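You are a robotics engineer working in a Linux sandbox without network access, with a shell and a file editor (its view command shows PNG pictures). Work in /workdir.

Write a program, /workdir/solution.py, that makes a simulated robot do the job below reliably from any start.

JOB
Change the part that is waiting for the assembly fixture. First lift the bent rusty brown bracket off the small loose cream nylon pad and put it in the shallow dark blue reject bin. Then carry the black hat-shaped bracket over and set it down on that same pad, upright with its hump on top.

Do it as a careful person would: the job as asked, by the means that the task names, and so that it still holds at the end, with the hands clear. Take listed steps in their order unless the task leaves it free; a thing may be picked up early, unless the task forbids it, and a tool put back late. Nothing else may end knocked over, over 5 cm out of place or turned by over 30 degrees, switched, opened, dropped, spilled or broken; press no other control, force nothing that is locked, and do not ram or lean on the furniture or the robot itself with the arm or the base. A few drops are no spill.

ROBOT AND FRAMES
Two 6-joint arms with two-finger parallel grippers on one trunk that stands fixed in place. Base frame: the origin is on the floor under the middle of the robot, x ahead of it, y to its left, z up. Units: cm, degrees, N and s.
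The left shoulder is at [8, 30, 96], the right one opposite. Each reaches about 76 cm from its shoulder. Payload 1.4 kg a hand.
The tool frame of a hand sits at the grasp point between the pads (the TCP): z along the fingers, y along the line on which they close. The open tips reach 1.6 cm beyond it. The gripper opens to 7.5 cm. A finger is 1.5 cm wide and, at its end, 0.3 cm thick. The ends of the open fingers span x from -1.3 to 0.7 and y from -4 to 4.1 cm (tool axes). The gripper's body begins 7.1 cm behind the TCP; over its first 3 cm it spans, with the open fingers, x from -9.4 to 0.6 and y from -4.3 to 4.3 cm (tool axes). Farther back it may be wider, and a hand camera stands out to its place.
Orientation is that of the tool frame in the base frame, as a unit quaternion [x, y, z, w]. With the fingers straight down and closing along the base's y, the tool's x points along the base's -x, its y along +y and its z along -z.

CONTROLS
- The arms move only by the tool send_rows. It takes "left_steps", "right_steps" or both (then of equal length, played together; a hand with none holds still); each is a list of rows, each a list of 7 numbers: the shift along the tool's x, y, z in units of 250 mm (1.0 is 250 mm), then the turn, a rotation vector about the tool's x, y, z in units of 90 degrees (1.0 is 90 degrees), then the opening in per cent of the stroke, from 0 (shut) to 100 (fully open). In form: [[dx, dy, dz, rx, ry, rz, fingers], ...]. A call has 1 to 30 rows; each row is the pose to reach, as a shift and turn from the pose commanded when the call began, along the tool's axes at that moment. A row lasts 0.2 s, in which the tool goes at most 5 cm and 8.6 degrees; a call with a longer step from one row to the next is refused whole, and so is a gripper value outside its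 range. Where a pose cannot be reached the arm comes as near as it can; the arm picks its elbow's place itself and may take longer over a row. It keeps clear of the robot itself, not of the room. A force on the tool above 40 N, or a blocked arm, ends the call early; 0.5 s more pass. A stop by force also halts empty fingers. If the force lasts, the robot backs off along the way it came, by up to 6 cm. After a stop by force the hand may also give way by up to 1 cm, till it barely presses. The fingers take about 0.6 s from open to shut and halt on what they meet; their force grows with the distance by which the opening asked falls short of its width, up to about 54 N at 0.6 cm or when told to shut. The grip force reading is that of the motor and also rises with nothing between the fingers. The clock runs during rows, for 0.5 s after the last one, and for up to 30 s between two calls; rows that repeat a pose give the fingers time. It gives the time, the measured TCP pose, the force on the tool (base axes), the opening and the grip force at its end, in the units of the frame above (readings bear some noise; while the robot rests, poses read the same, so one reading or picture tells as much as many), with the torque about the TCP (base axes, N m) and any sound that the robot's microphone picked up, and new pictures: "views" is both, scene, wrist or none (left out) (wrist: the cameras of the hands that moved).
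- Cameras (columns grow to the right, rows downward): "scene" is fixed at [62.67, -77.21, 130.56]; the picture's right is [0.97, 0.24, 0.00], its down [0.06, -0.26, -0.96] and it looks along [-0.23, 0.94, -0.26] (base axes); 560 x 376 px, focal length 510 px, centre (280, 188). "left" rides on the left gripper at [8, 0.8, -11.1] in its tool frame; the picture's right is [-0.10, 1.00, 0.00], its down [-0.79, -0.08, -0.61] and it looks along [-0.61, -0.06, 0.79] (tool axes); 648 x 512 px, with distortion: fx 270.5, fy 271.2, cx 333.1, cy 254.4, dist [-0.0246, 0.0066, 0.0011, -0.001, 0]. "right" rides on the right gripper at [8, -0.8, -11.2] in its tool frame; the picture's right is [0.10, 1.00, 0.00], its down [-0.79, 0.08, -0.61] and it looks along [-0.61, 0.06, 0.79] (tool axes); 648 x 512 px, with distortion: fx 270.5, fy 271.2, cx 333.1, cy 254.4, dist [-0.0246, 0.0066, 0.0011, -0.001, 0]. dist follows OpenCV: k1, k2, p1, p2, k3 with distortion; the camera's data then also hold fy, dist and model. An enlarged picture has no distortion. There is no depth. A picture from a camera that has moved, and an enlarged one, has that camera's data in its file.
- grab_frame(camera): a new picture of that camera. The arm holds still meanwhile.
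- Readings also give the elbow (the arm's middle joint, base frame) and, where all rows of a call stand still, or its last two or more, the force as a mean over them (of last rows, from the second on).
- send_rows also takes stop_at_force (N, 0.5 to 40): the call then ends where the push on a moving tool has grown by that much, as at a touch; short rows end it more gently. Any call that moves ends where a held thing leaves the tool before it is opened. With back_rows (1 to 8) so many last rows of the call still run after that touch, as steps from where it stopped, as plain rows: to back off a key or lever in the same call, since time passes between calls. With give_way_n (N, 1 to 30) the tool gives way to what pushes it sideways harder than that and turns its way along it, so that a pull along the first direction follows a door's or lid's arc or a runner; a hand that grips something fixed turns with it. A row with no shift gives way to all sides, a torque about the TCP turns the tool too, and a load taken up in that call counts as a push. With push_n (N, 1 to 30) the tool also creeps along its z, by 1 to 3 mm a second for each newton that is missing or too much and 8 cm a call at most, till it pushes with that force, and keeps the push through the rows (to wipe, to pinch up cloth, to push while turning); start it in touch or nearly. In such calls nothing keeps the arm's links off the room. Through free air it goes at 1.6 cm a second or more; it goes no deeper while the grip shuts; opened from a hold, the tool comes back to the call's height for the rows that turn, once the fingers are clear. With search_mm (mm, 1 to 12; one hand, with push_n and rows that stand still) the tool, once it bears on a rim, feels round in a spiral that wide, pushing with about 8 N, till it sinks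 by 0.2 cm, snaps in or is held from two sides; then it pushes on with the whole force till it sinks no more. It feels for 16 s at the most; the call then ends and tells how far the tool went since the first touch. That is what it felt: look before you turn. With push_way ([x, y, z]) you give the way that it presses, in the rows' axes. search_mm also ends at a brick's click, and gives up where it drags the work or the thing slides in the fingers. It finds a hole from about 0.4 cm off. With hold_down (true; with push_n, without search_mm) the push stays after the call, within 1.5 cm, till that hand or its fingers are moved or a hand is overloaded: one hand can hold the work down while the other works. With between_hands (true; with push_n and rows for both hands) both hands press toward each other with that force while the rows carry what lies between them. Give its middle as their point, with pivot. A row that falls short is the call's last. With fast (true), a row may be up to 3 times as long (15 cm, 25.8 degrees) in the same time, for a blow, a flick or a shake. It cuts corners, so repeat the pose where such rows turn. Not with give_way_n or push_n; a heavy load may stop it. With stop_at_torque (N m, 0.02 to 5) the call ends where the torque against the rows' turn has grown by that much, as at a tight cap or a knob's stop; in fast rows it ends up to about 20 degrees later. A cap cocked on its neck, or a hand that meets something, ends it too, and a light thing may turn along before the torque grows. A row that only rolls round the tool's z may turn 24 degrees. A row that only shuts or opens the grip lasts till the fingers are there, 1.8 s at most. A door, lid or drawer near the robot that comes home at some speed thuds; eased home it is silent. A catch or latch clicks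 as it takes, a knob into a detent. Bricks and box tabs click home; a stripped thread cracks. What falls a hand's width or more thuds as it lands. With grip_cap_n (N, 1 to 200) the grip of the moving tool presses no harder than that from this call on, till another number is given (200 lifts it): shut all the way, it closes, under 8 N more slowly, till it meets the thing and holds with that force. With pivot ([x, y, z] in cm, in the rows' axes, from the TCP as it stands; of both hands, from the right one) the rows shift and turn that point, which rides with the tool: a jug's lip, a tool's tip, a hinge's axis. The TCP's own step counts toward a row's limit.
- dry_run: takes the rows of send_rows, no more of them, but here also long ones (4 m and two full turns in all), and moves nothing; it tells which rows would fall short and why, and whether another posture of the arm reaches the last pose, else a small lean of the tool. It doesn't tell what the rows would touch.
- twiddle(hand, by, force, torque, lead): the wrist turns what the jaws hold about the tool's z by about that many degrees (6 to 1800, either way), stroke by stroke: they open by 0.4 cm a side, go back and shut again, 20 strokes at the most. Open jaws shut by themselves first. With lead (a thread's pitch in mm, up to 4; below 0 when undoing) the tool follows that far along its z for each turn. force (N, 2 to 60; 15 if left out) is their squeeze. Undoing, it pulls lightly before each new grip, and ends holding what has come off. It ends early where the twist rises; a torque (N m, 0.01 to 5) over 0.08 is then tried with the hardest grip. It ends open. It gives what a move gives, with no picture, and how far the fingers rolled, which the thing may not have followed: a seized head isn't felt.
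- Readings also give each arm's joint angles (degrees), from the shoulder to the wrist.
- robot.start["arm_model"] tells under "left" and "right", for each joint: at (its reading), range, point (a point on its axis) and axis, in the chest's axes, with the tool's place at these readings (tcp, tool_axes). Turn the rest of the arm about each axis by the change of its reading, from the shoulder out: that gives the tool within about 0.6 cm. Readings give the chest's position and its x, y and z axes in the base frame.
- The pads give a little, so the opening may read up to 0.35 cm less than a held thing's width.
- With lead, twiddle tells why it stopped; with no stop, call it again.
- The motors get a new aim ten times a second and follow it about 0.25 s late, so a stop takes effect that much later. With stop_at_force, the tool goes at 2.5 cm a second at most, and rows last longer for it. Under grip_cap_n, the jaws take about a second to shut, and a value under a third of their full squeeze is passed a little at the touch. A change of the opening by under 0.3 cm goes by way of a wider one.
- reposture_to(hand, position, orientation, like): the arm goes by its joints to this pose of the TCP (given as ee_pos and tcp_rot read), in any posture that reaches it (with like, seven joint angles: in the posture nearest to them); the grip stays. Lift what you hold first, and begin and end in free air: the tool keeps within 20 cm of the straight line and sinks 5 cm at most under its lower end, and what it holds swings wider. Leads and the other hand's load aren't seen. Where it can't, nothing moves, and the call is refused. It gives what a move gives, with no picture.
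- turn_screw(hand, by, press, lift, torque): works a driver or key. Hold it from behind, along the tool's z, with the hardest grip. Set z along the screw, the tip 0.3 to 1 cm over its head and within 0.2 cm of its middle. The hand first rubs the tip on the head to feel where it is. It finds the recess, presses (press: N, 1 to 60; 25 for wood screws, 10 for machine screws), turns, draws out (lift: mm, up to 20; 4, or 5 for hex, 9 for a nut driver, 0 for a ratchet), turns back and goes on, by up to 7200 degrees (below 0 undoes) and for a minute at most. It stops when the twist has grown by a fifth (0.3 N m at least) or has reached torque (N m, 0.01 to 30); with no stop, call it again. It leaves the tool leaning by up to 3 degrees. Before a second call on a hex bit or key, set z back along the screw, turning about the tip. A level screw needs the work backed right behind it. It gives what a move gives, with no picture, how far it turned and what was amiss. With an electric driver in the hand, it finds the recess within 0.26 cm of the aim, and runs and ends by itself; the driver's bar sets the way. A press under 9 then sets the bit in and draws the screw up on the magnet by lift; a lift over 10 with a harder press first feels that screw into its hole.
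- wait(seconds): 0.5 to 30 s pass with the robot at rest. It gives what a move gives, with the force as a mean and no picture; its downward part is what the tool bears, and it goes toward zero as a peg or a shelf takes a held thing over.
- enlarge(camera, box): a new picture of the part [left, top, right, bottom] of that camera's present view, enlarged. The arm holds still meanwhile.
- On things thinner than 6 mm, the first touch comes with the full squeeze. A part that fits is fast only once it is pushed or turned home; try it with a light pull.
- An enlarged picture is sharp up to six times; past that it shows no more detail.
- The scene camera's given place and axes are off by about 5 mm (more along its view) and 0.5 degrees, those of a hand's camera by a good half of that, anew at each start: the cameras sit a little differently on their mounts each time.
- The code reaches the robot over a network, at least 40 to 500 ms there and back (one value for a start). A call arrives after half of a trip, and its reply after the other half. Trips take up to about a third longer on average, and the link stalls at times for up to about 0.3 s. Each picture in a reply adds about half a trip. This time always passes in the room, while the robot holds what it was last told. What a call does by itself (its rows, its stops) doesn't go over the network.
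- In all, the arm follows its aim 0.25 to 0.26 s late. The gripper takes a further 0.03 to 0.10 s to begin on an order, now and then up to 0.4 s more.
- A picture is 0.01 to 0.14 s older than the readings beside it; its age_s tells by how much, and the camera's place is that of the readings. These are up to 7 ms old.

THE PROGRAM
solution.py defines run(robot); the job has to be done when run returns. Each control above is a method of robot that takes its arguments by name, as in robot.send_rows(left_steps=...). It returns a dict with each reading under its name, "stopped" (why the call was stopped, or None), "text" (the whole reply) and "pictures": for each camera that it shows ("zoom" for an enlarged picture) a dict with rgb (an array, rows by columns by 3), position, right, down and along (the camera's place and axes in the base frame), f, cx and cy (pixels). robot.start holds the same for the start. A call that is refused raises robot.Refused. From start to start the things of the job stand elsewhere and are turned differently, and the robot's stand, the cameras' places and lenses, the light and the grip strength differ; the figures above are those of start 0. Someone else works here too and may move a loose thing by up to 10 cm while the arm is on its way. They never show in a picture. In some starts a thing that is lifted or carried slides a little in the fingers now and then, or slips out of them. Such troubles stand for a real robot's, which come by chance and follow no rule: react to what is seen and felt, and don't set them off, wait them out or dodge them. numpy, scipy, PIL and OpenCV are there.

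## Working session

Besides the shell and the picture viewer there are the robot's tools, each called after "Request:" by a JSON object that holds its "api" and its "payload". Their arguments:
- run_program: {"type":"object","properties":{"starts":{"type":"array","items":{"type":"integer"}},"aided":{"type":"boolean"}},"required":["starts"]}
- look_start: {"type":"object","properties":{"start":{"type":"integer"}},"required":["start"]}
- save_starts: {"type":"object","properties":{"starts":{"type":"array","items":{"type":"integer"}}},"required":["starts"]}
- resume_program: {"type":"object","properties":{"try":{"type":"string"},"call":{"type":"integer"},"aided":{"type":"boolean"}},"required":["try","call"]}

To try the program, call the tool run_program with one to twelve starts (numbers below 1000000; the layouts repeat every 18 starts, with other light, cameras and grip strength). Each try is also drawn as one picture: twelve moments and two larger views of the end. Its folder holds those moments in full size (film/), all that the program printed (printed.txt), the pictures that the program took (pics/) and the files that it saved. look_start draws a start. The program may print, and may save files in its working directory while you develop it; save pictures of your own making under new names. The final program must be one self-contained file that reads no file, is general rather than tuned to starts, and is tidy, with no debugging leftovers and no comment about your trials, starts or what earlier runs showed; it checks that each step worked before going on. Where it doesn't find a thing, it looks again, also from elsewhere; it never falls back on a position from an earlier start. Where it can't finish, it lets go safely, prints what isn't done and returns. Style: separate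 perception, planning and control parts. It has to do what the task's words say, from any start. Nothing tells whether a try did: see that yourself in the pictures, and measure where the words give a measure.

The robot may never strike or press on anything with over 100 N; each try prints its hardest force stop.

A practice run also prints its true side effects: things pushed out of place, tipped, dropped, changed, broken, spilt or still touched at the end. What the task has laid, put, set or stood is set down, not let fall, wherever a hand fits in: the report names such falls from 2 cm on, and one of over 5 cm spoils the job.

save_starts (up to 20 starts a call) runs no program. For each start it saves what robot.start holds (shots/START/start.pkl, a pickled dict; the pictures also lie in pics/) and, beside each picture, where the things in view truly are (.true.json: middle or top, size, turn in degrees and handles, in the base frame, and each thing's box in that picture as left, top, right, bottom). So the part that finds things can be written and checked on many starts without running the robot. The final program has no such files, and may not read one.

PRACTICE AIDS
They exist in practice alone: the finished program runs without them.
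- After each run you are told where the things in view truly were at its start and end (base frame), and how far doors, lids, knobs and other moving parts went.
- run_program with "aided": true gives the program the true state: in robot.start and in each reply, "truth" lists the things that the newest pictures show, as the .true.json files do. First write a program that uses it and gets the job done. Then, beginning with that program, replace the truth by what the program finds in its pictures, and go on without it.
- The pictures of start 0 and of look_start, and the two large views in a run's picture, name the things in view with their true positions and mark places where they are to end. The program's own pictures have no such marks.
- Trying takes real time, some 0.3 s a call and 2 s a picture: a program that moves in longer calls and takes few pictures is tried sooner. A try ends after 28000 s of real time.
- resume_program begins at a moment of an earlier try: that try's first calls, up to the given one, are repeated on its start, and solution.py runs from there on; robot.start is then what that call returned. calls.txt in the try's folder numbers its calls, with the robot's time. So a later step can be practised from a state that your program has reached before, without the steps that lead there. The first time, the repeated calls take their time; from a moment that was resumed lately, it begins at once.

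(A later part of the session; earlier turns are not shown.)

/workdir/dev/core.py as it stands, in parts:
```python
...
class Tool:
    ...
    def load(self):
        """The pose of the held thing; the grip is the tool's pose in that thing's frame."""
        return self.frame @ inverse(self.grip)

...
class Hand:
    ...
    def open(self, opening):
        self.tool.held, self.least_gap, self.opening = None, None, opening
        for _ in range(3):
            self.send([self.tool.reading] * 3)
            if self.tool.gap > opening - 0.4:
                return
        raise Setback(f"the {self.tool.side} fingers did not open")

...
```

```bash
cd /workdir && cat dev/p5_plan.py
```

```text
# ======================================================================================
# Planning
# ======================================================================================

DOWN = pose(np.diag([-1, 1, -1]), 0)
OPENING = 6.4
HOVER, CARRY, HOME_AHEAD = 5.5, 3.4, 18.5
LEAST_SPARE, GOOD_SPARE = 0.8, 2.5
LEAST_ROOM, GOOD_ROOM = 0.0, 3.0
STOPOVER_COST, BLIND_COST, SNAG_COST = 2.0, 3.0, 2.0
LOW_SLIP_COST, HIGH_SLIP_COST = 1.2, 7.0
CLEAREST_SIGHT = unit(np.array([-0.25, 0.0, 1.0]))

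# A grasp is the tool's pose in the bracket's frame, with the fingers' gap on the bracket and their opening before.
# A target is a set of poses for a bracket, each with its cost, in the frame of the thing that is its base
# (None: in the base frame).
Grasp = namedtuple("Grasp", "frame cost gap opening parts", defaults=(BRACKET_WIDTH, OPENING, (RUSTY, HAT)))
Target = namedtuple("Target", "base poses costs")


def attitude(heading, lean):
    """The tool's orientation with the fingers leaning from straight down toward a heading."""
    return turn("z", heading) @ turn("y", -lean) @ DOWN


def backed_off(tool, height):
    """The tool pose raised within the plane of its fingers."""
    closing = tool[:3, 1]
    return shift(*height * unit((0, 0, 1) - closing * closing[2])) @ tool


def grasp_error(tool, wanted):
    """How far a tool pose is from the wanted one: along the finger pads, across them and above it."""
    miss, closing = (tool - wanted)[:3, 3], wanted[:3, 1]
    return abs(miss @ unit(np.cross(closing, UP))), abs(miss @ closing), miss[2]


class Arm:
    """What an arm can reach, and the tool poses at which it has snagged on something."""

    def __init__(self, start, tool):
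        model = start["arm_model"][tool.side]
        chest = pose(np.transpose(start["chest axes"]), start["chest position"])
        swivel, shoulder, _, elbow, bend, cross, roll = np.array(model["point"])
        wrist = roll + np.multiply(model["axis"][6], (cross - roll) @ model["axis"][6])
        self.tool, self.snags = tool, []
        self.foot = apply(chest, [(*swivel[:2], shoulder[2])])[0]
        self.other_hand = self.foot[:2] * (1, -1) + (HOME_AHEAD + 2.5, 0)
        self.shoulder = np.linalg.norm((shoulder - swivel)[:2])
        self.upper, self.fore, self.neck = np.linalg.norm([elbow - shoulder, bend - elbow, wrist - bend], axis=1)
        self.wrist = model["tool_axes"] @ (wrist - model["tcp"])
        bent = np.degrees(np.arccos(unit(bend - elbow) @ unit(wrist - bend)))
        self.most_bend = bent + model["range"][4][1] - model["at"][4]
        self.most_roll = model["range"][6][1]

    def heading(self, point):
        return np.degrees(np.arctan2(point[1] - self.foot[1], point[0] - self.foot[0]))

    def spare(self, frames):
        """About how far (cm) each tool pose is from the arm's limits and from where the other hand waits."""
        frames = self.tool.as_read(frames)
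        wrist = apply(frames, [self.wrist])[..., 0, :] - self.foot
        out = unit(wrist * (1, 1, 0))
        pitch = np.arctan2((frames[..., :3, 2] * out).sum(-1), frames[..., 2, 2]) % (2 * np.pi)
        ahead = (wrist * out).sum(-1) - self.shoulder - self.neck * np.sin(pitch)
        above = wrist[..., 2] - self.neck * np.cos(pitch)
        span = np.hypot(ahead, above)
        fold = np.arccos(np.clip((span ** 2 + self.fore ** 2 - self.upper ** 2) / (2 * span * self.fore), -1, 1))
        least_fold = pitch - np.arctan2(ahead, above) - np.radians(self.most_bend)
        elbow = self.fore * np.sin(np.clip(least_fold, 0, np.pi / 2))
        most_span = sum(np.sqrt(np.maximum(link ** 2 - elbow ** 2, 0)) for link in (self.upper, self.fore))
        facing = (frames[..., :3, 0] * out).sum(-1) * np.cos(pitch) - frames[..., 2, 0] * np.sin(pitch)
        roll = np.degrees(np.arccos(np.clip(facing, -1, 1)))
        apart = np.linalg.norm(frames[..., :2, 3] - self.other_hand, axis=-1)
        return np.min([most_span - span, span - 15, np.degrees(fold - least_fold) / 3,
                       (self.most_roll - roll) / 10, apart - 16], axis=0)

    def within_reach(self, frame):
        """The tool pose, leant outward as far as the arm needs to get there."""
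        axis = unit(np.cross(frame[:3, 3] - self.foot, (0, 0, 1)))
        leant = np.repeat(frame[None], 160, axis=0)
        leans = Rotation.from_rotvec(np.outer(np.arange(160) / 2, axis), degrees=True)
        leant[:, :3, :3] = leans.as_matrix() @ frame[:3, :3]
        return leant[np.minimum(self.spare(leant), LEAST_SPARE).argmax()]


def outline_points(kind):
    low, high = kind.shape.corners.min(0), kind.shape.corners.max(0)
    return np.array(box(np.linspace(low[0], high[0], 5), (low[1], high[1]), (low[2], high[2])))


def hand_room(bench, tools, part, opening):
    """The room round the hand at each tool pose, not counting the part that it handles.

    Near the fingertips, which the hand camera guides, a gap to the table or the pad counts for more.
    """
    points = apply(tools, hand_points(opening))
    weight = np.clip(12 / np.linalg.norm(hand_points(opening)[:, ::2], axis=1), 1, 6)
    ground = points[..., 2] - TABLE_Z
    if PAD in bench.poses:
        ground = np.minimum(ground, bench.distance(PAD, points))
    gaps = [(ground + 0.4) * weight - 0.4]
    gaps += [bench.distance(kind, points) for kind in bench.poses if kind not in (part, PAD)]
    if bench.back is not None:
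        gaps.append(bench.fixture_distance(points))
    return np.min(gaps, axis=(0, -1))


def part_room(bench, frames, part):
    points = apply(frames, outline_points(part))
    return np.min([bench.distance(kind, points) for kind in bench.poses if kind is not part], axis=(0, -1))


def view_room(bench, tools, points):
    """By how much the line from the hand camera to a point clears the bin's walls."""
    return bench.distance(BIN, np.linspace(points, apply(tools, [CAMERA_PLACE])[..., 0, :], 20)).min(0)


def shortfall(value, least, good):
    """A cost that is nil where a value is good, grows below that and is infinite below the least."""
    return np.where(value < least, np.inf, np.square(np.maximum(good - value, 0) / (good - least)))


def reach_costs(arm, tools):
    """The cost of each tool pose for how far it leans and for its nearness to the arm's limits and to snags."""
    costs = 5 * shortfall(arm.spare(tools), -0.5, GOOD_SPARE) + shortfall(tilt(tools), 122, 160)
    for snag in arm.snags:
        costs += SNAG_COST * ((level_distance(tools, snag) < 3.5) & (tools[..., :3, 0] @ snag[:3, 0] > 0.96))
    return costs


def room_costs(bench, tools, part, opening):
    return 10 * shortfall(hand_room(bench, tools, part, opening), LEAST_ROOM, GOOD_ROOM)


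def cheapest(arm, bench, tools, costs, part, opening):
    """The least total cost among tool poses with costs of their own, and the index of that pose."""
    costs, best = costs + reach_costs(arm, tools), (np.inf, 0)
    order = np.argsort(costs)
    for first in range(0, len(order), 200):
        batch = order[first:first + 200]
        if costs[batch[0]] >= best[0]:
            break
        totals = costs[batch] + room_costs(bench, tools[batch], part, opening)
        best = min(best, (totals.min(), batch[totals.argmin()]))
    return best


def pinch(heading, lean, depth):
    """A tool pose with the fingertips over the origin, their lowest corners at a depth."""
    frame = attitude(0, lean)
    middle, *tips = apply(frame, [(0.1, 0, 1.2), *FINGER_TIP])
    return turn("z", heading) @ shift(-middle[0], 0, depth - min(tip[2] for tip in tips)) @ frame


def spanning_pinch(heading, lean, roll):
    """A pinch on the rusty bracket from the tip of its bent flange to the far shoulder of its hump."""
    corners = apply(turn("y", -roll), RUSTY.shape.corners)
    shoulder = apply(turn("y", -roll), [(-2.16, 0, BRACKET_HEIGHT / 2)])[0]
    middle = (shoulder[0] + corners[:, 0].max()) / 2
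    return turn("y", roll) @ shift(middle) @ pinch(heading, lean, shoulder[2] - 1.1)


def bracket_grasps():
    """Ways to hold a bracket, whichever way up it lies."""
    grasps, over = [], turn("x", 180)
    for along, across in ((0, 90), (180, -90)):
        # Upright: across its width, by the walls of its hump, or spanning, which lets the hand lean sideways.
        for lean in range(0, 60, 4):
            steep = 0.02 * max(20 - lean, 0)
            grasps.append(Grasp(pinch(along, lean, -0.8), steep))
            grasps.append(Grasp(pinch(across, lean, -0.3), steep, 4.8, 6.2))
            grasps.append(Grasp(spanning_pinch(across, lean, 19), steep + 1.6, 6.5, STROKE, (RUSTY,)))
        for lean in range(40, 58, 3):
            # Far away: by the end or the side that is nearest.
            grasps.append(Grasp(turn("z", along) @ shift(-1.5) @ pinch(0, lean, -0.3), 2.0))
            grasps.append(Grasp(turn("z", across) @ shift(-0.9) @ pinch(0, lean, -0.1), 2.5, 4.7, 6.2))
        for lean in range(12, 56, 8):
            # Propped on something: across its width, less deep.
            grasps.append(Grasp(pinch(along, lean, -0.1), 1.5))
            # Upside down: across its width, or from inside a wall to the tip of its flange.
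            grasps += [Grasp(shift(x) @ over @ pinch(along, lean, -0.5), 1.0) for x in (-2.3, 2.3)]
            grasps.append(Grasp(shift(3.3) @ over @ pinch(across, lean, -0.6), 1.0, 2.3, 4.2, (RUSTY,)))
            grasps.append(Grasp(shift(-3.3) @ over @ pinch(across, lean, -0.3), 2.0, 2.2, 4.2))
            # On its edge: by the walls of its hump, or from its top to the sole of a flange.
            for edge in (turn("x", 90), turn("x", -90)):
                grasps.append(Grasp(shift(z=0.4) @ edge @ pinch(across, lean, 0.9), 1.0, 4.9, OPENING))
                grasps.append(Grasp(shift(-2.3) @ edge @ pinch(along, lean, -0.3), 1.0, BRACKET_HEIGHT, 4.2))
    return grasps


def let_down(kind, spots, costs, rests, height):
    """Poses, with costs, of a bracket at spots of a level surface: on a rest, or on an edge from which it tips there.

    The given costs are by rest and spot.
    """
    slopes = {0: product(range(-36, 37, 12), (-19, -10, 0, 10)), 180: product(range(-24, 25, 12), (-12, 0, 12))}
    poses, totals = [], []
    for rest, cost in zip(rests, np.broadcast_to(costs, (len(rests), len(spots)))):
        able = np.isfinite(cost)
        for across, along in slopes.get(rest, [(0, 0)]):
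            poses.append(spots[able] @ resting(kind, turn("x", across) @ turn("y", along) @ turn("x", rest), height))
            totals.append(cost[able] + (across / 30) ** 2 + abs(along) / 15 + (rest != 0))
    return np.concatenate(poses), np.concatenate(totals)


def bin_target():
    """Poses of the rusty bracket on the bin's floor, any way up."""
    empty = Bench()
    empty.poses[BIN] = shift(z=TABLE_Z + BIN_HEIGHT / 2)
    spots = np.array([shift(x, y) @ turn("z", yaw) for x, y, yaw in
                      box(np.linspace(-5, 5, 11), np.linspace(-10.5, 10.5, 8), range(0, 360, 18))])
    poses, costs = let_down(RUSTY, spots, 0.0, RUSTY.rests, TABLE_Z + BIN_FLOOR)
    costs += 5 * shortfall(part_room(empty, poses, RUSTY), 1.5, GOOD_ROOM + 0.5)
    able = np.isfinite(costs)
    return Target(BIN, inverse(empty.poses[BIN]) @ poses[able], costs[able])


def pad_target():
    """Poses of the hat on the pad. Laid across, it would drop over the pad; along a diagonal it bears best."""
    yaws = np.arange(0, 360, 4)
    skew = np.abs((yaws + 90) % 180 - 90)
    poses = np.array([shift(z=(PAD_HEIGHT + BRACKET_HEIGHT) / 2) @ turn("z", yaw) for yaw in yaws])
    return Target(PAD, poses[skew <= 60], np.square((skew[skew <= 60] - 34) / 22))


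GRASPS = bracket_grasps()


def pick_costs(arms, bench, part, frames):
    """The cost of taking a part up at each of its poses, by arm, grasp and pose."""
    table = np.full((len(arms), len(GRASPS), len(frames)), np.inf)
    for (a, arm), (g, grasp) in product(enumerate(arms), enumerate(GRASPS)):
        if part in grasp.parts:
            tools = frames @ grasp.frame
            table[a, g] = grasp.cost + reach_costs(arm, tools)
            tips = np.concatenate(mirrored(FINGER_TIP, grasp.gap))
            table[a, g, bench.distance(PAD, apply(tools, tips)).min(-1) < 0.1] = np.inf
            able = np.isfinite(table[a, g])
            if able.any():
                blind = view_room(bench, tools[able], frames[able, :3, 3]) < 0.5
                table[a, g, able] += room_costs(bench, tools[able], part, grasp.opening) + BLIND_COST * blind
    return table


def placed(bench, target):
    return target.poses if target.base is None else bench.poses[target.base] @ target.poses


def firm(grasp):
    """Only across its width is a bracket held by parallel faces; off sloping ones it soon slips once it slides."""
    return grasp.gap == BRACKET_WIDTH


def slip_costs(bench, part, target):
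    """The cost of each grasp for how easily it loses the part, which is worst on the high way over the bin's rim."""
    stays_low = target.base is not BIN or (part in bench.poses and bench.in_bin(bench.poses[part]))
    return np.where([firm(grasp) for grasp in GRASPS], 0, LOW_SLIP_COST if stays_low else HIGH_SLIP_COST)


def onward_costs(arms, bench, part, target, picks):
    """The cost of bringing a part to a target, by arm and grasp, for those that can take it up."""
    table, frames = np.full(picks.shape[:2], np.inf), placed(bench, target)
    for a, g in np.argwhere(np.isfinite(picks).any(-1)):
        table[a, g] = cheapest(arms[a], bench, frames @ GRASPS[g].frame, target.costs, part, GRASPS[g].opening)[0]
    return table + slip_costs(bench, part, target)


def free_spots(bench, part):
    """Spots on the open table in front of the fixture where a part fits, and their costs; the edge is dearer."""
    xs, ys = bench.back - np.array([17.5, 14, 10]), bench.poses[PAD][1, 3] + np.arange(-24, 25, 2)
    spots = np.array([shift(x, y) @ turn("z", yaw) for x, y, yaw in box(xs, ys, range(0, 360, 15))])
    spots = spots[bench.bin_outline(spots[:, :3, 3]) > 0]
    spots = spots[part_room(bench, spots @ resting(part, np.eye(4)), part) > 2.5]
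    return spots, np.interp(spots[:, 0, 3], xs, (2.5, 0.9, 0))


def table_target(bench, part):
    return Target(None, *let_down(part, *free_spots(bench, part), part.rests, TABLE_Z))


def stopover(arms, bench, part, target, rests):
    """Poses on the table, each with the cost of taking the part up again there and bringing it to a target."""
    spots, costs = free_spots(bench, part)
    frames = np.concatenate([spots @ resting(part, turn("x", rest)) for rest in rests])
    picks = pick_costs(arms, bench, part, frames)
    onward = (picks + onward_costs(arms, bench, part, target, picks)[..., None]).min((0, 1))
    return Target(None, *let_down(part, spots, STOPOVER_COST + costs + onward.reshape(len(rests), -1), rests, TABLE_Z))


def plan_pick(arms, bench, part, target):
    """Which arm is to take a part, and where it is to bring it first; None if there is no way."""
    picks = pick_costs(arms, bench, part, bench.poses[part][None])

    def option(first):
        totals = (picks[..., 0] + onward_costs(arms, bench, part, first, picks)).min(1)
        return totals.min(), totals.argmin(), first

    best = option(target)
    if best[0] > picks.min() + STOPOVER_COST:
        rests = part.rests if tilt(bench.poses[part]) > 45 else part.rests[:1]
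        best = min(best, option(stopover(arms, bench, part, target, rests)), key=lambda choice: choice[0])
    return best[1:] if np.isfinite(best[0]) else None


def moving_costs(arm, tools):
    """A small cost for turning and shifting the hand, which keeps a choice from changing for nothing."""
    turning = np.linalg.norm(tools[..., :3, :3] - arm.tool.frame[:3, :3], axis=(-2, -1))
    return 0.7 * (np.minimum(turning, 1) + np.minimum(level_distance(tools, arm.tool.frame) / 6, 1) ** 2)


def choose_grasp(arm, bench, part, target):
    """The best grasp for bringing a part to a target; None if there is none."""
    picks = pick_costs([arm], bench, part, bench.poses[part][None])
    costs = picks[0, :, 0] + onward_costs([arm], bench, part, target, picks)[0]
    costs += moving_costs(arm, bench.poses[part] @ np.array([grasp.frame for grasp in GRASPS]))
    return GRASPS[costs.argmin()] if np.isfinite(costs.min()) else None


def release_opening(tool):
    return min(round(tool.gap + 1.5, 1), STROKE)


def choose_goal(arm, bench, target):
    """The target cut down to its best pose for what the arm holds; the cost is infinite if there is none."""
    tool = arm.tool
    tools = placed(bench, target) @ tool.grip
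    costs = target.costs + moving_costs(arm, tools)
    cost, index = cheapest(arm, bench, tools, costs, tool.held, release_opening(tool))
    return Target(target.base, target.poses[index] if np.isfinite(cost) else None, cost)


def leg(arm, start, end):
    """Tool poses along a straight line, with heading, roll and lean changing evenly."""
    ends = [np.append(frame[:3, 3], Rotation.from_matrix((frame @ DOWN)[:3, :3]).as_euler("ZXY"))
            for frame in (start, end)]
    distance, angle = separation(start, end)
    steps = np.linspace(*ends, 2 + int(max(distance, angle / 4)))[1:]
    return [arm.within_reach(pose(Rotation.from_euler("ZXY", step[3:]).as_matrix(), step[:3]) @ DOWN) for step in steps]


def way_room(arm, bench, stations):
    """The least room round the hand and what it holds, on straight legs from station to station."""
    tool = arm.tool
    tools = np.concatenate([leg(arm, a, b) for a, b in zip([stations[0], *stations], stations)])
    room = hand_room(bench, tools, tool.held, round(tool.gap, 1) if tool.held else STROKE).min()
    return min(room, 1.5 * part_room(bench, tools @ inverse(tool.grip), tool.held).min()) if tool.held else room


def route(arm, bench, end):
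    """Stations on the way to a pose: up, across (in a bow toward the robot if need be) and down.

    A held part may fall, so it keeps low and over the table, and makes do with the room that there is at the ends.
    """
    start, options = arm.tool.frame, []
    enough, climbing_cost, front = GOOD_ROOM, 1, -np.inf
    if arm.tool.held:
        enough = np.clip(min(way_room(arm, bench, [frame]) for frame in (start, end)) - 0.4, 0.7, GOOD_ROOM - 0.5)
        climbing_cost, front = 4, bench.back - bench.DEPTH + 6
    detours = product((0, 1, *range(2, 17, 2)), (0, 6, 12))
    for extra, bow in sorted(detours, key=lambda detour: climbing_cost * detour[0] + detour[1]):
        tops = [raised(frame, max(start[2, 3], end[2, 3]) + extra - frame[2, 3]) for frame in (start, end)]
        stations = [tops[0], *(shift(x=-np.clip(top[0, 3] - front, 0, bow)) @ top for top in tops if bow), tops[1]]
        room = way_room(arm, bench, stations)
        if room >= enough:
            return [*stations, end]
        options.append((room - (extra + bow) / 50, [*stations, end]))
    room, stations = max(options, key=lambda option: option[0])
    return stations if room > 1 else None


def drawn_out(arm, bench):
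    """The tool pose drawn back from the fixture to over the open table, as far as the things there allow."""
    start = arm.tool.frame
    enough = min(way_room(arm, bench, [start]), GOOD_ROOM) - 0.5
    distance = arm.tool.load[0, 3] - (bench.back - bench.DEPTH / 2)
    ends = (shift(x=-step) @ start for step in np.arange(distance, 2, -1))
    return next((end for end in ends if way_room(arm, bench, [start, end, raised(end, BIN_HEIGHT)]) > enough), start)


def home_pose(arm):
    return shift(arm.foot[0] + HOME_AHEAD, arm.foot[1], TABLE_Z + 15) @ attitude(0, 12)


def viewpoint(arm, bench, point):
    """A tool pose high over the table from which the hand camera sees a point clear of the fingers, and its cost."""
    toward = shift(point[0], point[1], TABLE_Z + 15) @ turn("z", arm.heading(point))
    tools = np.array([arm.within_reach(toward @ shift(x, y) @ attitude(heading, 12))
                      for x, y, heading in box(range(-28, 5, 4), (-7, 0, 7), (-30, 0, 30))])
    sight = apply(inverse(tools), [point])[:, 0] - CAMERA_PLACE
    costs = 40 * (1 - unit(sight) @ CLEAREST_SIGHT) + np.linalg.norm(sight, axis=1) / 20
    costs += shortfall(arm.spare(tools), 0.5, LEAST_SPARE) + shortfall(tilt(tools), 115, 160)
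    costs += shortfall(hand_room(bench, tools, None, STROKE), GOOD_ROOM - 1, GOOD_ROOM + 1)
    costs += level_distance(tools, arm.tool.frame) / 60
    if BIN in bench.poses:
        costs += np.maximum(GOOD_ROOM - view_room(bench, tools, point), 0)
    return tools[costs.argmin()], costs.min()
```

```bash
cd /workdir && cat dev/p6_control.py dev/p7_job.py
```

```text
# ======================================================================================
# Control
# ======================================================================================

TRAVEL_PACE, LIFTING_PACE, CAREFUL_PACE = (2.8, 6.0), (1.0, 3.0), (0.6, 3.0)
GUARD_FORCE, SOFT_GRIP, FULL_GRIP = 24, 18, 200
FEELING_STEP, LIGHT_PRESS, FIRM_PRESS, JOINT_PLAY = 0.55, 0.4, 1.5, 1.2


class Setback(Exception):
    """A step went wrong; the job may go on after another look."""


class GiveUp(Exception):
    """The job cannot be finished."""


def paced(frames, pace):
    """A path cut into rows that start and end softly; pace is the most cm and degrees in a row."""
    steps = [offset(a, b) for a, b in zip(frames, frames[1:])]
    effort = np.cumsum([0] + [np.max(np.linalg.norm(step.reshape(2, 3), axis=1) / pace) + 1e-6 for step in steps])
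    eased = (1 - np.cos(np.linspace(0, np.pi, int(np.pi / 2 * effort[-1]) + 3)[1:])) / 2
    marks = np.minimum(np.interp(eased * effort[-1], effort, range(len(frames))), len(steps) - 1e-6)
    return [displaced(frames[int(mark)], steps[int(mark)] * (mark % 1)) for mark in marks]


class Hand:
    """One arm with its gripper and camera."""

    def __init__(self, robot, side, bench):
        self.robot, self.bench = robot, bench
        self.tool = Tool(robot.start, side)
        self.camera = HandCamera(robot, self.tool)
        self.arm = Arm(robot.start, self.tool)
        self.opening, self.least_gap = STROKE, None

    @property
    def slipped(self):
        """Whether the fingers have shut further than the thing that they took up would let them."""
        return self.tool.held and not self.least_gap

    def send(self, readings, **options):
        """Play tool poses, as the robot reads them, as rows; gives the reason if it stopped early."""
        tool = self.tool
        steps = inverse(tool.reading) @ np.array(readings)
        turns = Rotation.from_matrix(steps[:, :3, :3]).as_rotvec(degrees=True)
        rows = np.column_stack([steps[:, :3, 3] / 25, turns / 90, np.full(len(steps), 100 * self.opening / STROKE)])
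        try:
            reply = self.robot.send_rows(**{f"{tool.side}_steps": rows.tolist()}, **options)
        except self.robot.Refused as refusal:
            raise Setback(f"a move was refused ({refusal})") from None
        tool.read(reply)
        if self.least_gap and (tool.gap < self.least_gap or "left the tool" in (reply["stopped"] or "")):
            self.least_gap = None
            raise Setback(f"the {tool.held.name} has slipped")
        return reply["stopped"]

    def glide(self, end, pace, **options):
        """Go straight toward a pose; gives the reason if the robot stopped early."""
        rows = self.tool.as_read(paced([self.tool.frame, *leg(self.arm, self.tool.frame, end)], pace))
        for first in range(0, len(rows), 30):
            stopped = self.send(rows[first:first + 30], **options)
            if stopped:
                return stopped
        return None

    def is_at(self, end, distance, angle):
        return np.less(separation(self.tool.frame, self.arm.within_reach(end)), (distance, angle)).all()

    def move(self, end, pace=TRAVEL_PACE):
        """Go straight to a pose through free air. If the hand ends far off, a second go has to bring it close."""
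        if self.is_at(end, 1.2, 4):
            return
        for distance in (2.5, 1.5):
            stopped = self.glide(end, pace)
            if stopped:
                break
            if self.is_at(end, distance, 6):
                return
        self.arm.snags.append(end)
        raise Setback(f"the {self.tool.side} hand did not get through ({stopped or 'it fell short'})")

    def travel(self, end):
        """Go to a pose over and round whatever is in the way."""
        stations = route(self.arm, self.bench, end)
        if stations is None:
            raise Setback(f"the {self.tool.side} hand has no clear way")
        for station in stations:
            self.move(station)

    def settle(self, end, tolerance, leeway=0.0):
        """Go slowly and straight to a pose, and make up for what the soft joints leave over.

        A small turn, and a difference in height within the leeway, are left as they are.
        """
        end, stops = self.arm.within_reach(end), 0

        def remainder():
            miss = offset(self.tool.frame, end)
            miss[2] *= abs(miss[2]) > leeway
            miss[3:] *= np.linalg.norm(miss[3:]) > 2.5
            return miss

        way, short = unit(remainder()[:3]), np.inf
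        for share in (1.0, 0.8, 0.7, 0.7):
            if np.linalg.norm(remainder()) < tolerance:
                return
            aim = displaced(self.tool.frame, share * remainder())
            stops += bool(self.glide(aim, CAREFUL_PACE, stop_at_force=GUARD_FORCE))
            before, short = short, remainder()[:3] @ way
            if stops > 1 or (short > 3 and not stops) or (min(before, short) > 1.2 and before - short < 0.2):
                self.arm.snags.append(end)
                raise Setback(f"the {self.tool.side} hand has met something")

    def nudge(self, height):
        """Raise the arm's aim by a little; gives how far the hand has followed."""
        start = self.tool.reading
        self.send([raised(start, height * share) for share in (0.5, 1, 1)])
        return self.tool.reading[2, 3] - start[2, 3]

    def touch_down(self, height, leeway):
        """Lower the hand till it stays behind its aim, then ease off; False if that is not near the given height.

        The higher up it stalls, the more firmly it presses, since the joints may merely stick.
        """
        above, pressed, play = self.tool.frame[2, 3] - height, 0.0, JOINT_PLAY
        while above > -leeway and pressed < play + np.clip(above + 0.2, LIGHT_PRESS, FIRM_PRESS):
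            sunk = -self.nudge(-FEELING_STEP)
            above, pressed = above - sunk, pressed + FEELING_STEP - sunk
            if sunk > 0.4 * FEELING_STEP:
                pressed = play = 0.0
        risen = self.nudge(pressed)
        if risen > 0.4:
            self.nudge(-risen)
        return -leeway < above < max(leeway - 0.7, 1.2)

    def lift(self, height):
        """Go straight up; with a thing in hand, make up for what the soft joints leave over."""
        end = raised(self.tool.frame, height)
        self.move(end, LIFTING_PACE)
        short = end[2, 3] - self.tool.frame[2, 3]
        if self.tool.held and short > 0.6:
            self.nudge(short)

    def shut(self, force, rows=5):
        """Shut the fingers as far as they go; gives their gap."""
        self.opening = 0.0
        self.send([self.tool.reading] * rows, grip_cap_n=force)
        return self.tool.gap

    def seize(self, kind, grasp):
        """Shut the fingers on a thing, which centres it between them, and check by their gap that they have it.

        Sloping faces get a soft grip, as a hard one may squeeze them out.
        """
        tool, planned = self.tool, inverse(grasp.frame)
        self.bench.handled.add(kind)
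        if abs(self.shut(FULL_GRIP if firm(grasp) else SOFT_GRIP) - grasp.gap) > 0.6:
            self.open(grasp.opening)
            raise Setback(f"the fingers did not close on the {kind.name}")
        miss = offset(planned, inverse(tool.frame) @ self.bench.poses.pop(kind))
        tool.held, tool.grip = kind, inverse(displaced(planned, miss * (1, 0, 1, 0, 1, 0)))
        self.least_gap = grasp.gap - (0.5 if firm(grasp) else 1.2)

    def check_hold(self):
        """Take a close picture of the held thing, from which the camera measures how it sits."""
        self.camera.zoom(self.tool.frame[:3, 3], 9)

    def let_go(self):
        """Open the fingers, and note the thing that they had as lying under them."""
        kind = self.tool.held
        self.bench.poses[kind] = self.bench.grounded(kind, self.tool.load, 45)
        self.bench.fallen[kind] = self.slipped
        self.open(release_opening(self.tool))

    def open(self, opening):
        self.tool.held, self.least_gap, self.opening = None, None, opening
        for _ in range(3):
            self.send([self.tool.reading] * 3)
            if self.tool.gap > opening - 0.4:
                return
        raise Setback(f"the {self.tool.side} fingers did not open")

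    def stand_by(self):
        """Draw back from the table's edge and rise above it."""
        home = home_pose(self.arm)
        back = shift(x=min(home[0, 3] - self.tool.frame[0, 3], 0)) @ self.tool.frame
        for station in (back, raised(back, home[2, 3] - back[2, 3]), home):
            self.move(station)

    def go_home(self):
        if separation(self.tool.frame, home_pose(self.arm))[0] > 3:
            self.travel(home_pose(self.arm))


# ======================================================================================
# The job
# ======================================================================================

class Job:
    ATTEMPTS = 14

    def __init__(self, robot):
        self.bench = Bench()
        self.scene = Camera(robot, "scene")
        self.hands = [Hand(robot, side, self.bench) for side in SIDES]
        self.arms = [hand.arm for hand in self.hands]
        self.hand = self.hands[0]
        self.bin_in_scene = None

    def use(self, hand):
        """Give the work to one hand; the other keeps out of its way."""
        if hand is not self.hand:
            self.hand.go_home()
        self.hand = hand
        return hand

    def note(self, kind, found, camera):
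        """Enter where a thing was seen. A hand camera tells a slope less well than the scene camera.

        Until it is moved, the rusty bracket sits aslant on the pad, hides it and so tells where it is.
        """
        bench = self.bench
        untouched = kind is RUSTY and kind not in bench.handled
        propped = untouched or (kind in (RUSTY, HAT) and level_distance(bench.poses[PAD], found.pose) < 7)
        bench.poses[kind] = bench.grounded(kind, found.pose, 5 if camera is self.scene else 7 if propped else 14)
        if untouched and (PAD not in bench.poses or tilt(bench.poses[kind]) > 1):
            bench.poses[PAD] = pad_under(bench.poses[kind])
            bench.back = bench.poses[PAD][0, 3] + 3
        if kind is BIN:
            self.bin_in_scene = found.pose

    def look_from_above(self, point):
        """Bring a hand camera to where it sees a point of the table; False if none can get there."""
        hands = [self.hand] if self.hand.tool.held else self.hands
        frames, costs = zip(*(viewpoint(hand.arm, self.bench, np.array([*point, TABLE_Z + 1.5])) for hand in hands))
        best = np.argmin(costs)
        if np.isfinite(costs[best]):
            self.use(hands[best]).travel(frames[best])
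        return np.isfinite(costs[best])

    def locate(self, kind):
        """Find a thing, from one lookout after another; None stands for the scene camera.

        A doubtful sighting tells where to look next. A thing that was lost has to show in a hand camera,
        where a clear sighting will do if it is at a place where the thing was proven to be.
        """
        bench, lost, hints = self.bench, kind in self.bench.poses, []
        proven = [bench.poses[kind]] if lost else []
        lookouts = [bench.poses[kind][:2, 3], None, bench.poses[BIN][:2, 3]] if lost else [None]
        lookouts += [((bench.back or 56) - 10, y) for y in (-15, -38, 8, 30, -27, -3, 50)]
        while lookouts:
            point = lookouts.pop(0)
            if point is None and not self.hand.tool.held:
                self.hand.go_home()
            if point is not None and not self.look_from_above(point):
                continue
            camera = self.scene if point is None else self.hand.camera
            found = search(camera, bench, kind)
            if found.support > kind.proof:
                proven.append(found.pose)
            if found.support > min(kind.proof, CLEAR) and near(found, proven) and not (lost and point is None):
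                return self.note(kind, found, camera)
            if found.support > kind.proof - 0.25 and not near(found, hints):
                hints.append(found.pose)
                lookouts.insert(0 if point is None else 1, found.pose[:2, 3])
        raise GiveUp(f"no camera finds the {kind.name}")

    def survey(self):
        for hand in self.hands:
            hand.stand_by()
        for kind in (BIN, RUSTY, HAT):
            self.locate(kind)

    def follow_bin(self):
        """Check with the scene camera whether the bin has left its place, and if so note the new one; True if so."""
        known = self.bin_in_scene
        view = self.scene.zoom(known[:3, 3], 1.8 * BIN.shape.radius)
        stayed = fit_edges(view, BIN.shape, known, (0.02,) * 6, BIN.cue, slack=0.1)
        if shown(stayed):
            return False
        found = best_of([track(view, BIN, known, 1.5, sway=1), identify(view, BIN, known[:3, 3], BIN.rests)])
        moved = shown(found, max(stayed.support + 0.2, 0.4)) and level_distance(found.pose, known) > 1.5
        if moved:
            self.note(BIN, found, self.scene)
        return moved

    def glance(self, kind, reach):
        """Look with the hand camera where a thing should be."""
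        camera, known = self.hand.camera, self.bench.poses[kind]
        view = camera.grab() if kind is BIN else camera.zoom((known[:3, 3] + self.hand.tool.frame[:3, 3]) / 2, 10)
        return track(view, kind, known, reach, camera.blockers() + self.bench.blockers(kind))

    def sight(self, kind, reach):
        """Bring the hand and a thing near it into agreement; False if its camera doesn't show the thing."""
        found = self.glance(kind, reach)
        clear = shown(found, CERTAIN if kind is PAD else CLEAR)
        frame = self.hand.tool.align(found.pose, self.bench.poses[kind]) if clear else None
        if frame is not None:
            self.bench.poses[kind] = frame
        return frame is not None

    def pick(self, part, target):
        """Take a part up, looking at it anew at each stage of the way down."""
        hand, bench = self.hand, self.bench

        def look(reach):
            if not self.sight(part, reach) and view_room(bench, hand.tool.frame, bench.poses[part][:3, 3]) > 0.5:
                raise Setback(f"the {part.name} is not where it was")

        def choose():
            best = choose_grasp(hand.arm, bench, part, target)
            if best is None:
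                raise Setback(f"the {hand.tool.side} hand has no grasp on the {part.name}")
            hand.opening = max(best.opening, OPENING)
            return best

        def above(height):
            return hand.arm.within_reach(backed_off(bench.poses[part] @ grasp.frame, height))

        def approach():
            if bench.in_bin(bench.poses[part]):
                hand.travel(raised(above(HOVER), BIN_HEIGHT - 2))
                self.sight(BIN, 3.5)
                hand.settle(above(HOVER), 0.5, 0.8)
            else:
                hand.travel(above(HOVER))
                self.follow_bin()
            look(4.0)

        grasp = choose()
        approach()
        grasp = choose()
        if not hand.is_at(above(HOVER), 2.5, 20):
            approach()
        hand.settle(above(HOVER - 1), 1.0, 2.0)
        hand.opening = grasp.opening
        hand.settle(above(2.9), 0.5, 0.8)
        look(2.0)
        hand.settle(above(2.4), 0.3, 1.2)
        for most_up in (0.3, 0.3, 0.55):
            hand.settle(above(0), 0.2, 0.15)
            look(1.5)
            along, across, up = grasp_error(hand.tool.frame, above(0))
            if along < 0.7 and across < 0.4 and up < most_up:
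                hand.seize(part, grasp)
                hand.lift(CARRY)
                hand.check_hold()
                return
            if max(along, across, up) > 1.2:
                break
        hand.arm.snags.append(above(0))
        raise Setback(f"the fingers did not get round the {part.name}")

    def aim(self, target):
        goal = choose_goal(self.hand.arm, self.bench, target)
        if not np.isfinite(goal.costs):
            raise Setback(f"the {self.hand.tool.held.name} cannot be set down as it is held")
        return goal

    def tool_at(self, goal, height):
        return raised(placed(self.bench, goal) @ self.hand.tool.grip, height)

    def carry(self, target):
        """Bring the held part over its target, as low as it can go, and give the goal there."""
        hand, base, height = self.hand, target.base, CARRY
        if base is BIN:
            goal, height = self.aim(target), BIN_HEIGHT + 2.5
            if not self.bench.in_bin(hand.tool.load):
                hand.move(drawn_out(hand.arm, self.bench))
            elif way_room(hand.arm, self.bench, [hand.tool.frame, self.tool_at(goal, 2)]) > 0.8:
                return goal
        for _ in range(4):
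            hand.travel(self.tool_at(self.aim(target), height))
            self.follow_bin()
            if base is None:
                hand.check_hold()
            elif not self.sight(base, 3.5) and base is PAD:
                if height > HOVER:
                    raise Setback("the pad is not where it was")
                height = HOVER + 0.5
                continue
            goal = self.aim(target)
            if hand.is_at(self.tool_at(goal, height), 3.5, 25):
                hand.settle(self.tool_at(goal, height), 0.8, 1.3)
                return goal
        raise Setback(f"the {hand.tool.held.name} did not come over its place")

    def place(self, target):
        """Set the held part down at a target, let go and check that it lies there."""
        hand, bench, part = self.hand, self.bench, self.hand.tool.held
        goal = self.carry(target)
        if goal.base is BIN and not bench.in_bin(hand.tool.load):
            hand.settle(self.tool_at(goal, 7), 0.6, 1.2)
            if self.follow_bin():
                raise Setback("the bin has moved")
        hand.settle(self.tool_at(goal, 2), 0.4, 0.9)
        if goal.base is PAD:
            found = self.glance(PAD, 0.6)
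            if found.seen > 0.15 and found.support < 0.3:
                raise Setback("the pad is not under the hat bracket")
        elif view_room(bench, hand.tool.frame, hand.tool.load[:3, 3]) > 1.5:
            hand.check_hold()
        if goal.base is not BIN:
            hand.settle(self.tool_at(goal, 1.5), 0.25, 1.5)
        if not hand.touch_down(self.tool_at(goal, 0)[2, 3], 0.9 if goal.base is PAD else 2.5):
            raise Setback(f"the {part.name} did not come to rest where it should")
        hand.let_go()
        hand.lift(BIN_HEIGHT + 2 if goal.base is BIN else HOVER)
        found = self.glance(part, 2.5)
        if not shown(found, CLEAR) and self.look_from_above(bench.poses[part][:2, 3]):
            found = self.glance(part, 3.5)
        if not shown(found, CLEAR):
            raise Setback(f"the {part.name} does not show where it was set down")
        self.note(part, found, self.hand.camera)

    def shed(self, part):
        """After a slip, empty the hand: a part that is still caught askew in it is let down where there is room."""
        hand, bench = self.hand, self.bench
        if hand.shut(SOFT_GRIP, rows=15) > SHEET / 2:
            into_bin = part is RUSTY and bench.over_bin(hand.tool.frame)
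            goal = self.aim(bin_target() if into_bin else table_target(bench, part))
            hand.travel(self.tool_at(goal, HOVER))
            hand.touch_down(self.tool_at(goal, 0)[2, 3], 1.0)
        hand.let_go()

    def back_off(self):
        """Raise the hand clear of the work; empty it first if its part has slipped."""
        hand = self.hand
        if hand.slipped:
            self.shed(hand.tool.held)
        height = 9 if hand.tool.held and not self.bench.over_bin(hand.tool.frame) else 14
        hand.lift(max(TABLE_Z + height - hand.tool.frame[2, 3], 0))

    def recover(self, part):
        """After a setback: get the hand clear and see anew where things are."""
        hand = self.hand
        self.back_off()
        self.follow_bin()
        if not hand.tool.held:
            hand.open(OPENING)
            self.locate(part)
        elif part is RUSTY:
            hand.check_hold()
        elif not self.sight(PAD, 3.5):
            self.locate(PAD)

    def arrived(self, part):
        if self.hand.tool.held:
            return False
        frame = self.bench.poses[part]
        if part is RUSTY:
            return self.bench.in_bin(frame)
        centred = level_distance(frame, self.bench.poses[PAD]) < 1.3
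        return centred and tilt(frame) < 1 and lowest(HAT, frame) > TABLE_Z + 1

    def advance(self, part, target):
        """Bring a part to its target, or to a stopover if that takes another hand or grasp; False if there's no way."""
        first = target
        if not self.hand.tool.held:
            self.follow_bin()
            plan = plan_pick(self.arms, self.bench, part, target)
            if plan is None:
                return False
            index, first = plan
            self.use(self.hands[index])
            self.pick(part, first)
            self.follow_bin()
        if not np.isfinite(choose_goal(self.hand.arm, self.bench, first).costs):
            first = stopover(self.arms, self.bench, part, target, part.rests)
        self.place(first)
        return True

    def bring(self, part, target):
        """Go on until a part has been set down at its target. One that has fallen is taken up again."""
        unsure = False
        for _ in range(self.ATTEMPTS):
            try:
                if unsure:
                    self.recover(part)
                if self.arrived(part) and not self.bench.fallen[part]:
                    return
                advanced = self.advance(part, target)
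                if unsure and not advanced:
                    break
                unsure = not advanced
            except Setback as setback:
                print(f"Looking again: {setback}.")
                unsure = True
        if not self.arrived(part):
            raise GiveUp(f"the hands cannot get the {part.name} to its place")
        if self.bench.fallen[part]:
            print(f"The {part.name} fell into its place and could not be taken up to be set down.")

    def withdraw(self):
        """Put down what a hand still holds, and get the hands clear."""
        hand = self.hand
        for _ in range(3):
            try:
                self.back_off()
                if hand.tool.held:
                    self.follow_bin()
                    self.place(table_target(self.bench, hand.tool.held))
                hand.go_home()
                return
            except Setback as setback:
                print(f"Withdrawing again: {setback}.")
        print("The hands may not be clear.")


def run(robot):
    job = Job(robot)
    to_do = ["the rusty bracket is not in the reject bin", "the hat bracket is not on the pad"]
    try:
        job.survey()
        job.bring(RUSTY, bin_target())
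        to_do.pop(0)
        job.bring(HAT, pad_target())
        print("Done: the rusty bracket is in the reject bin and the hat bracket stands on the pad.")
    except (GiveUp, Setback, robot.Refused) as reason:
        print(f"Not done: {' and '.join(to_do)} ({reason}).")
    job.withdraw()
```

```bash
cd /workdir && cat dev/hooks.py; cat dev/t22.py; cat dev/ed.py; cat dev/lg.sh dev/key.sh; cat dev/show.py
```

```text
# ---- development hooks ----
import pickle, time, traceback, os
np.set_printoptions(suppress=True, linewidth=200)
_tr=[None]; _tools={}; _n=[0]; _t=[0]; _p=[0]
def _log(*a):
    with open('log.txt','a') as f: print(f'[{_n[0]} {_t[0]:.0f}s]',*a,file=f)
def _hl(T):
    e=Rotation.from_matrix((T@DOWN)[:3,:3]).as_euler('ZXY',degrees=True); return f'{T[:3,3].round(1)} h{e[0]:.0f} r{e[1]:.0f} l{-e[2]:.0f}'
def _ob(T):
    return 'None' if T is None else f'{T[:3,3].round(1)} y{np.degrees(np.arctan2(T[1,0],T[0,0])):.0f} t{tilt(T):.0f}'
class _Rec:
    def __init__(s,robot): s._r=robot; s.start=robot.start; s.Refused=robot.Refused
    def __getattr__(s,name):
        def call(**kw):
            _n[0]+=1; r=getattr(s._r,name)(**kw); _t[0]=r.get('t',_t[0]); s.last=r; _tr[0]=r.get('truth')
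            _p[0]+=len(r.get('pictures') or {})
            odd=[k for k in r if 'reach' in k or 'sound' in k or 'hear' in k]
            if odd: _log('   ODD',{k:r[k] for k in odd})
            return r
        return call
_send=Hand.send
def _s(self,frames,**o):
    _tools[self.tool.side]=self.tool; aim=self.tool.drift@frames[-1]@self.tool.twist
    try: return _send(self,frames,**o)
    finally:
        r=self.robot.last; e=offset(frames[-1],self.tool.reading)
        _log('    mv',self.tool.side[0],len(frames),_hl(aim),'err',e[:3].round(1),f'{np.linalg.norm(e[3:]):.0f} gap',self.tool.gap,'F',np.round(r.get(self.tool.side+'_wrist_force',0)),r.get('stopped') or '')
Hand.send=_s
_depth=[0]
def _wrapfit(name):
    fn=globals()[name]
    def w(view,kind,guess,*a,**k):
        _depth[0]+=1
        try: f=fn(view,kind,guess,*a,**k)
        finally: _depth[0]-=1
        if not _depth[0]:
            d=offset(guess,f.pose) if name=='track' else None
            _log('  ',name,kind.name,_ob(f.pose),f's{f.support:.2f} v{f.seen:.2f}','' if d is None else f'd{d[:3].round(1)} {d[3:].round()}')
            with open('fits.pkl','ab') as fh:
                bl=[x for x in a if isinstance(x,list)]
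                pickle.dump(dict(truth=_tr[0],tools={k:dict(reading=t.reading,frame=t.frame,grip=t.grip,held=t.held and t.held.name) for k,t in _tools.items()},n=_n[0],p=_p[0],name=name,kind=kind.name,frame=view.frame,guess=guess,pose=f.pose,support=f.support,seen=f.seen,args=[x for x in a if not isinstance(x,list)],blockers=[(s.solids,p) for s,p in (bl[0] if bl else [])]),fh)
        return f
    globals()[name]=w
_wrapfit('track'); _wrapfit('identify')
_fo=finger_offset
def finger_offset(v,g):
    F=_fo(v,g); _log('   fingers',g,None if F is None else F[:3,3].round(2)); return F
_al=Tool.align
def _a(s,seen,known):
    r=_al(s,seen,known); _log('   align',s.side[0],'FAIL' if r is None else 'same' if np.allclose(r,known,atol=1e-3) else 'SLID','drift',s.drift[:3,3].round(1),'twist',offset(np.eye(4),s.twist)[3:].round()); return r
Tool.align=_a
_cg=choose_grasp
def choose_grasp(arm,b,part,t):
    g=_cg(arm,b,part,t)
    if g: T=b.poses[part]@g.frame; _log('GRASP',part.name,arm.tool.side,_hl(T),f'op{g.opening} c{g.cost:.1f} sp{arm.spare(T):.1f} rm{hand_room(b,T,part,g.opening):.1f}')
    return g
_go=choose_goal
def choose_goal(arm,b,t):
    g=_go(arm,b,t)
    if g.poses is not None: P=placed(b,g); T=P@arm.tool.grip; _log('GOAL',g.base and g.base.name,_hl(T),_ob(P),f'c{g.costs:.1f} sp{arm.spare(T):.1f} rm{hand_room(b,T,arm.tool.held,release_opening(arm.tool)):.1f}')
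    return g
def _si(s,m): Exception.__init__(s,m); _log('SETBACK',m)
Setback.__init__=_si
_rg=HandCamera.regauge
def _r(self,view):
    t=self.tool; g=t.grip; _rg(self,view); d=offset(inverse(g),inverse(t.grip))
    f=fit_edges(view,t.held.shape,inverse(t.grip),(1e-3,)*6,t.held.cue,[(finger_shape(t.gap,.12),np.eye(4))],.05)
    _log('SLIDE' if np.linalg.norm(d[:3])>.3 or np.linalg.norm(d[3:])>5 or g is t.grip else '   hold',d[:3].round(2),d[3:].round(),f's{f.support:.2f} gap',t.gap,'tip',apply(t.grip,[(0.6,0,1.6)])[0].round(2))
    with open('fits.pkl','ab') as fh: pickle.dump(dict(n=_n[0],p=_p[0],name='hold',kind=t.held.name,frame=view.frame,guess=inverse(g),pose=inverse(t.grip),support=f.support,seen=f.seen,args=[t.gap,t.frame],blockers=[(finger_shape(t.gap,.12).solids,np.eye(4))]),fh)
HandCamera.regauge=_r
_td=Hand.touch_down
def _tdn(s,h,l):
    r=_td(s,h,l); _log('TOUCH',r,f'above {s.tool.frame[2,3]-h:.2f} leeway {l}','load',_ob(s.tool.load)); return r
Hand.touch_down=_tdn
_run=run
def run(robot):
    try: _run(_Rec(robot)); _log('END')
    except Exception: _log(traceback.format_exc()); raise
from show import *
from multiprocessing import Pool
def one(run):
    out=[]
    try: F=fits(run)
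    except Exception: return out
    for i,d in enumerate(F):
        if d['name']!='identify' or d['kind'] is not HAT or d['support']<.55 or d['seen']<.3: continue
        try: v,bl=load(d)
        except Exception: continue
        f=fit_edges(v,HAT.shape,d['pose'],(1e-3,)*6,HAT.cue,bl,.05)
        if abs(f.support-d['support'])>.1: continue
        P=d['pose']; off=separation(P,levelled(HAT,P,90))[1]
        im=draw(d); c=v.project(P[:3,3]); r=int(8*v.scale(P[:3,3])); M=np.array([[64/r,0,64-c[0]*64/r],[0,64/r,64-c[1]*64/r]])
        out.append(dict(run=run,n=d['n'],scene=v.eye[2]>118,s=f.support,v=f.seen,d=f.detail,off=off,low=lowest(HAT,P)-90,pos=P[:2,3].round(),tilt=tilt(P),im=cv2.warpAffine(im,M,(128,128),flags=cv2.INTER_AREA)))
    return out
if __name__=='__main__':
    runs=[r for r in sorted(glob.glob('runs/0*')) if int(r[5:8])>=13]
    with Pool(2) as p: R=sum(p.map(one,runs),[])
    pickle.dump(R,open('/tmp/hats.pkl','wb')); print(len(R))
def ed(path,*pairs):
    s=open(path).read()
    for a,b in zip(pairs[::2],pairs[1::2]):
        assert s.count(a)>=1,(path,a)
        s=s.replace(a,b)
    open(path,'w').write(s)
def between(path,a,b,new):
    s=open(path).read(); i=s.index(a); j=s.index(b,i+1) if b else len(s)
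    open(path,'w').write(s[:i]+new+s[j:])
# lg.sh START FROM TO : part of the log
d=$(ls -d /workdir/runs/*_start$1 | tail -1); grep -v "  fingers" $d/log.txt | awk -F'[[ ]' -v a=$2 -v b=$3 '$2>=a && $2<=b' | sed -e 's/stopped in row.*/STOP/' -e 's/  */ /g' -e 's/\[ /[/g' -e 's/ \]/]/g' -e 's/\.\([] ]\)/\1/g' -e 's/ bracket//' | cut -c1-130
sh /workdir/dev/lg.sh $1 $2 $3 | grep -A1 -E "SETB|GRASP|GOAL|ident.*s0\.[6-9]|TOUCH|SLIDE" | awk '/SETB|GRASP|GOAL|ident.*s0\.[6-9]|TOUCH|SLIDE/{print; p=($0~/SETB/); next} p&&/ mv /{print; p=0}' | sed -e 's/ F \[.*\]//' | cut -c1-105 | uniq -f2
from util import *
import core as S
from core import *
from draw import overlay
K={k.name:k for k in (RUSTY,HAT,PAD,BIN)}
def fits(run):
    out=[]
    with open(run+'/fits.pkl','rb') as f:
        while True:
            try: d=pickle.load(f)
            except EOFError: return out
            d['kind']=K[d['kind']]; d['run']=run; out.append(d)
def load(d):
    p=sorted([q for q in glob.glob(f"{d['run']}/pics/*.png") if '/000_' not in q],key=lambda q:int(os.path.basename(q).split('_')[0]))[d['p']-1]
    return View(pic(p),d['frame']),[(Shape(s),T) for s,T in d['blockers']]
def draw(d,P=None):
    v,bl=load(d); im=overlay(S,v,[(d['kind'].shape,d['pose'] if P is None else P)],blockers=bl)
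    cv2.putText(im,f"{d['run'].split('start')[1]}:{d['n']} {d['kind'].name[:5]} {d['support']:.2f}",(5,30),0,1,(0,0,255),2); return im
if __name__=='__main__':
    ims=[]
    for a in sys.argv[1:]:
        s,ns=a.split(':'); run=os.path.dirname(sorted(glob.glob(f'runs/*_start{s}/fits.pkl'))[-1])
        ims+=[draw(d) for d in fits(run) if not ns or str(d['n']) in ns.split(',')]
    n=2 if len(ims)<3 else 3 if len(ims)<7 else 4 if len(ims)<13 else 5
    tile(ims,n,scale={2:.9,3:.65,4:.55,5:.47}[n])
```

```bash
cd /workdir && cat > dev/t23.py <<'E'
import pickle,sys,numpy as np,cv2
R=pickle.load(open('/tmp/hats.pkl','rb'))
for r in R:
    r['w']=r['s']*min(.4+.75*r['v'],1)
    r['w2']=r['s']*min(.1+r['v'],1)
print(len(R))
L=sorted([r for r in R if float(sys.argv[1])<r['w2']<=float(sys.argv[2])],key=lambda r:-r['w2'])
print(len(L))
ims=[]
for r in L[:112]:
    im=r['im'].copy()
    cv2.putText(im,f"{r['w2']:.2f} v{r['v']:.2f}",(2,12),0,.42,(0,0,255),1)
    cv2.putText(im,f"d{r['d']:.2f} {'S' if r['scene'] else 'H'} o{r['off']:.0f}",(2,124),0,.42,(0,0,255),1)
    ims.append(im)
n=14
while len(ims)%n: ims.append(np.zeros_like(ims[0]))
cv2.imwrite('dev/t.png',np.vstack([np.hstack(ims[i:i+n]) for i in range(0,len(ims),n)]))
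E
ls -la /tmp/hats.pkl; python3 dev/t23.py 0.66 0.78
```

```text
-rw-r--r-- 1 agent agent 19576899 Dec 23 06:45 /tmp/hats.pkl
396
61
```

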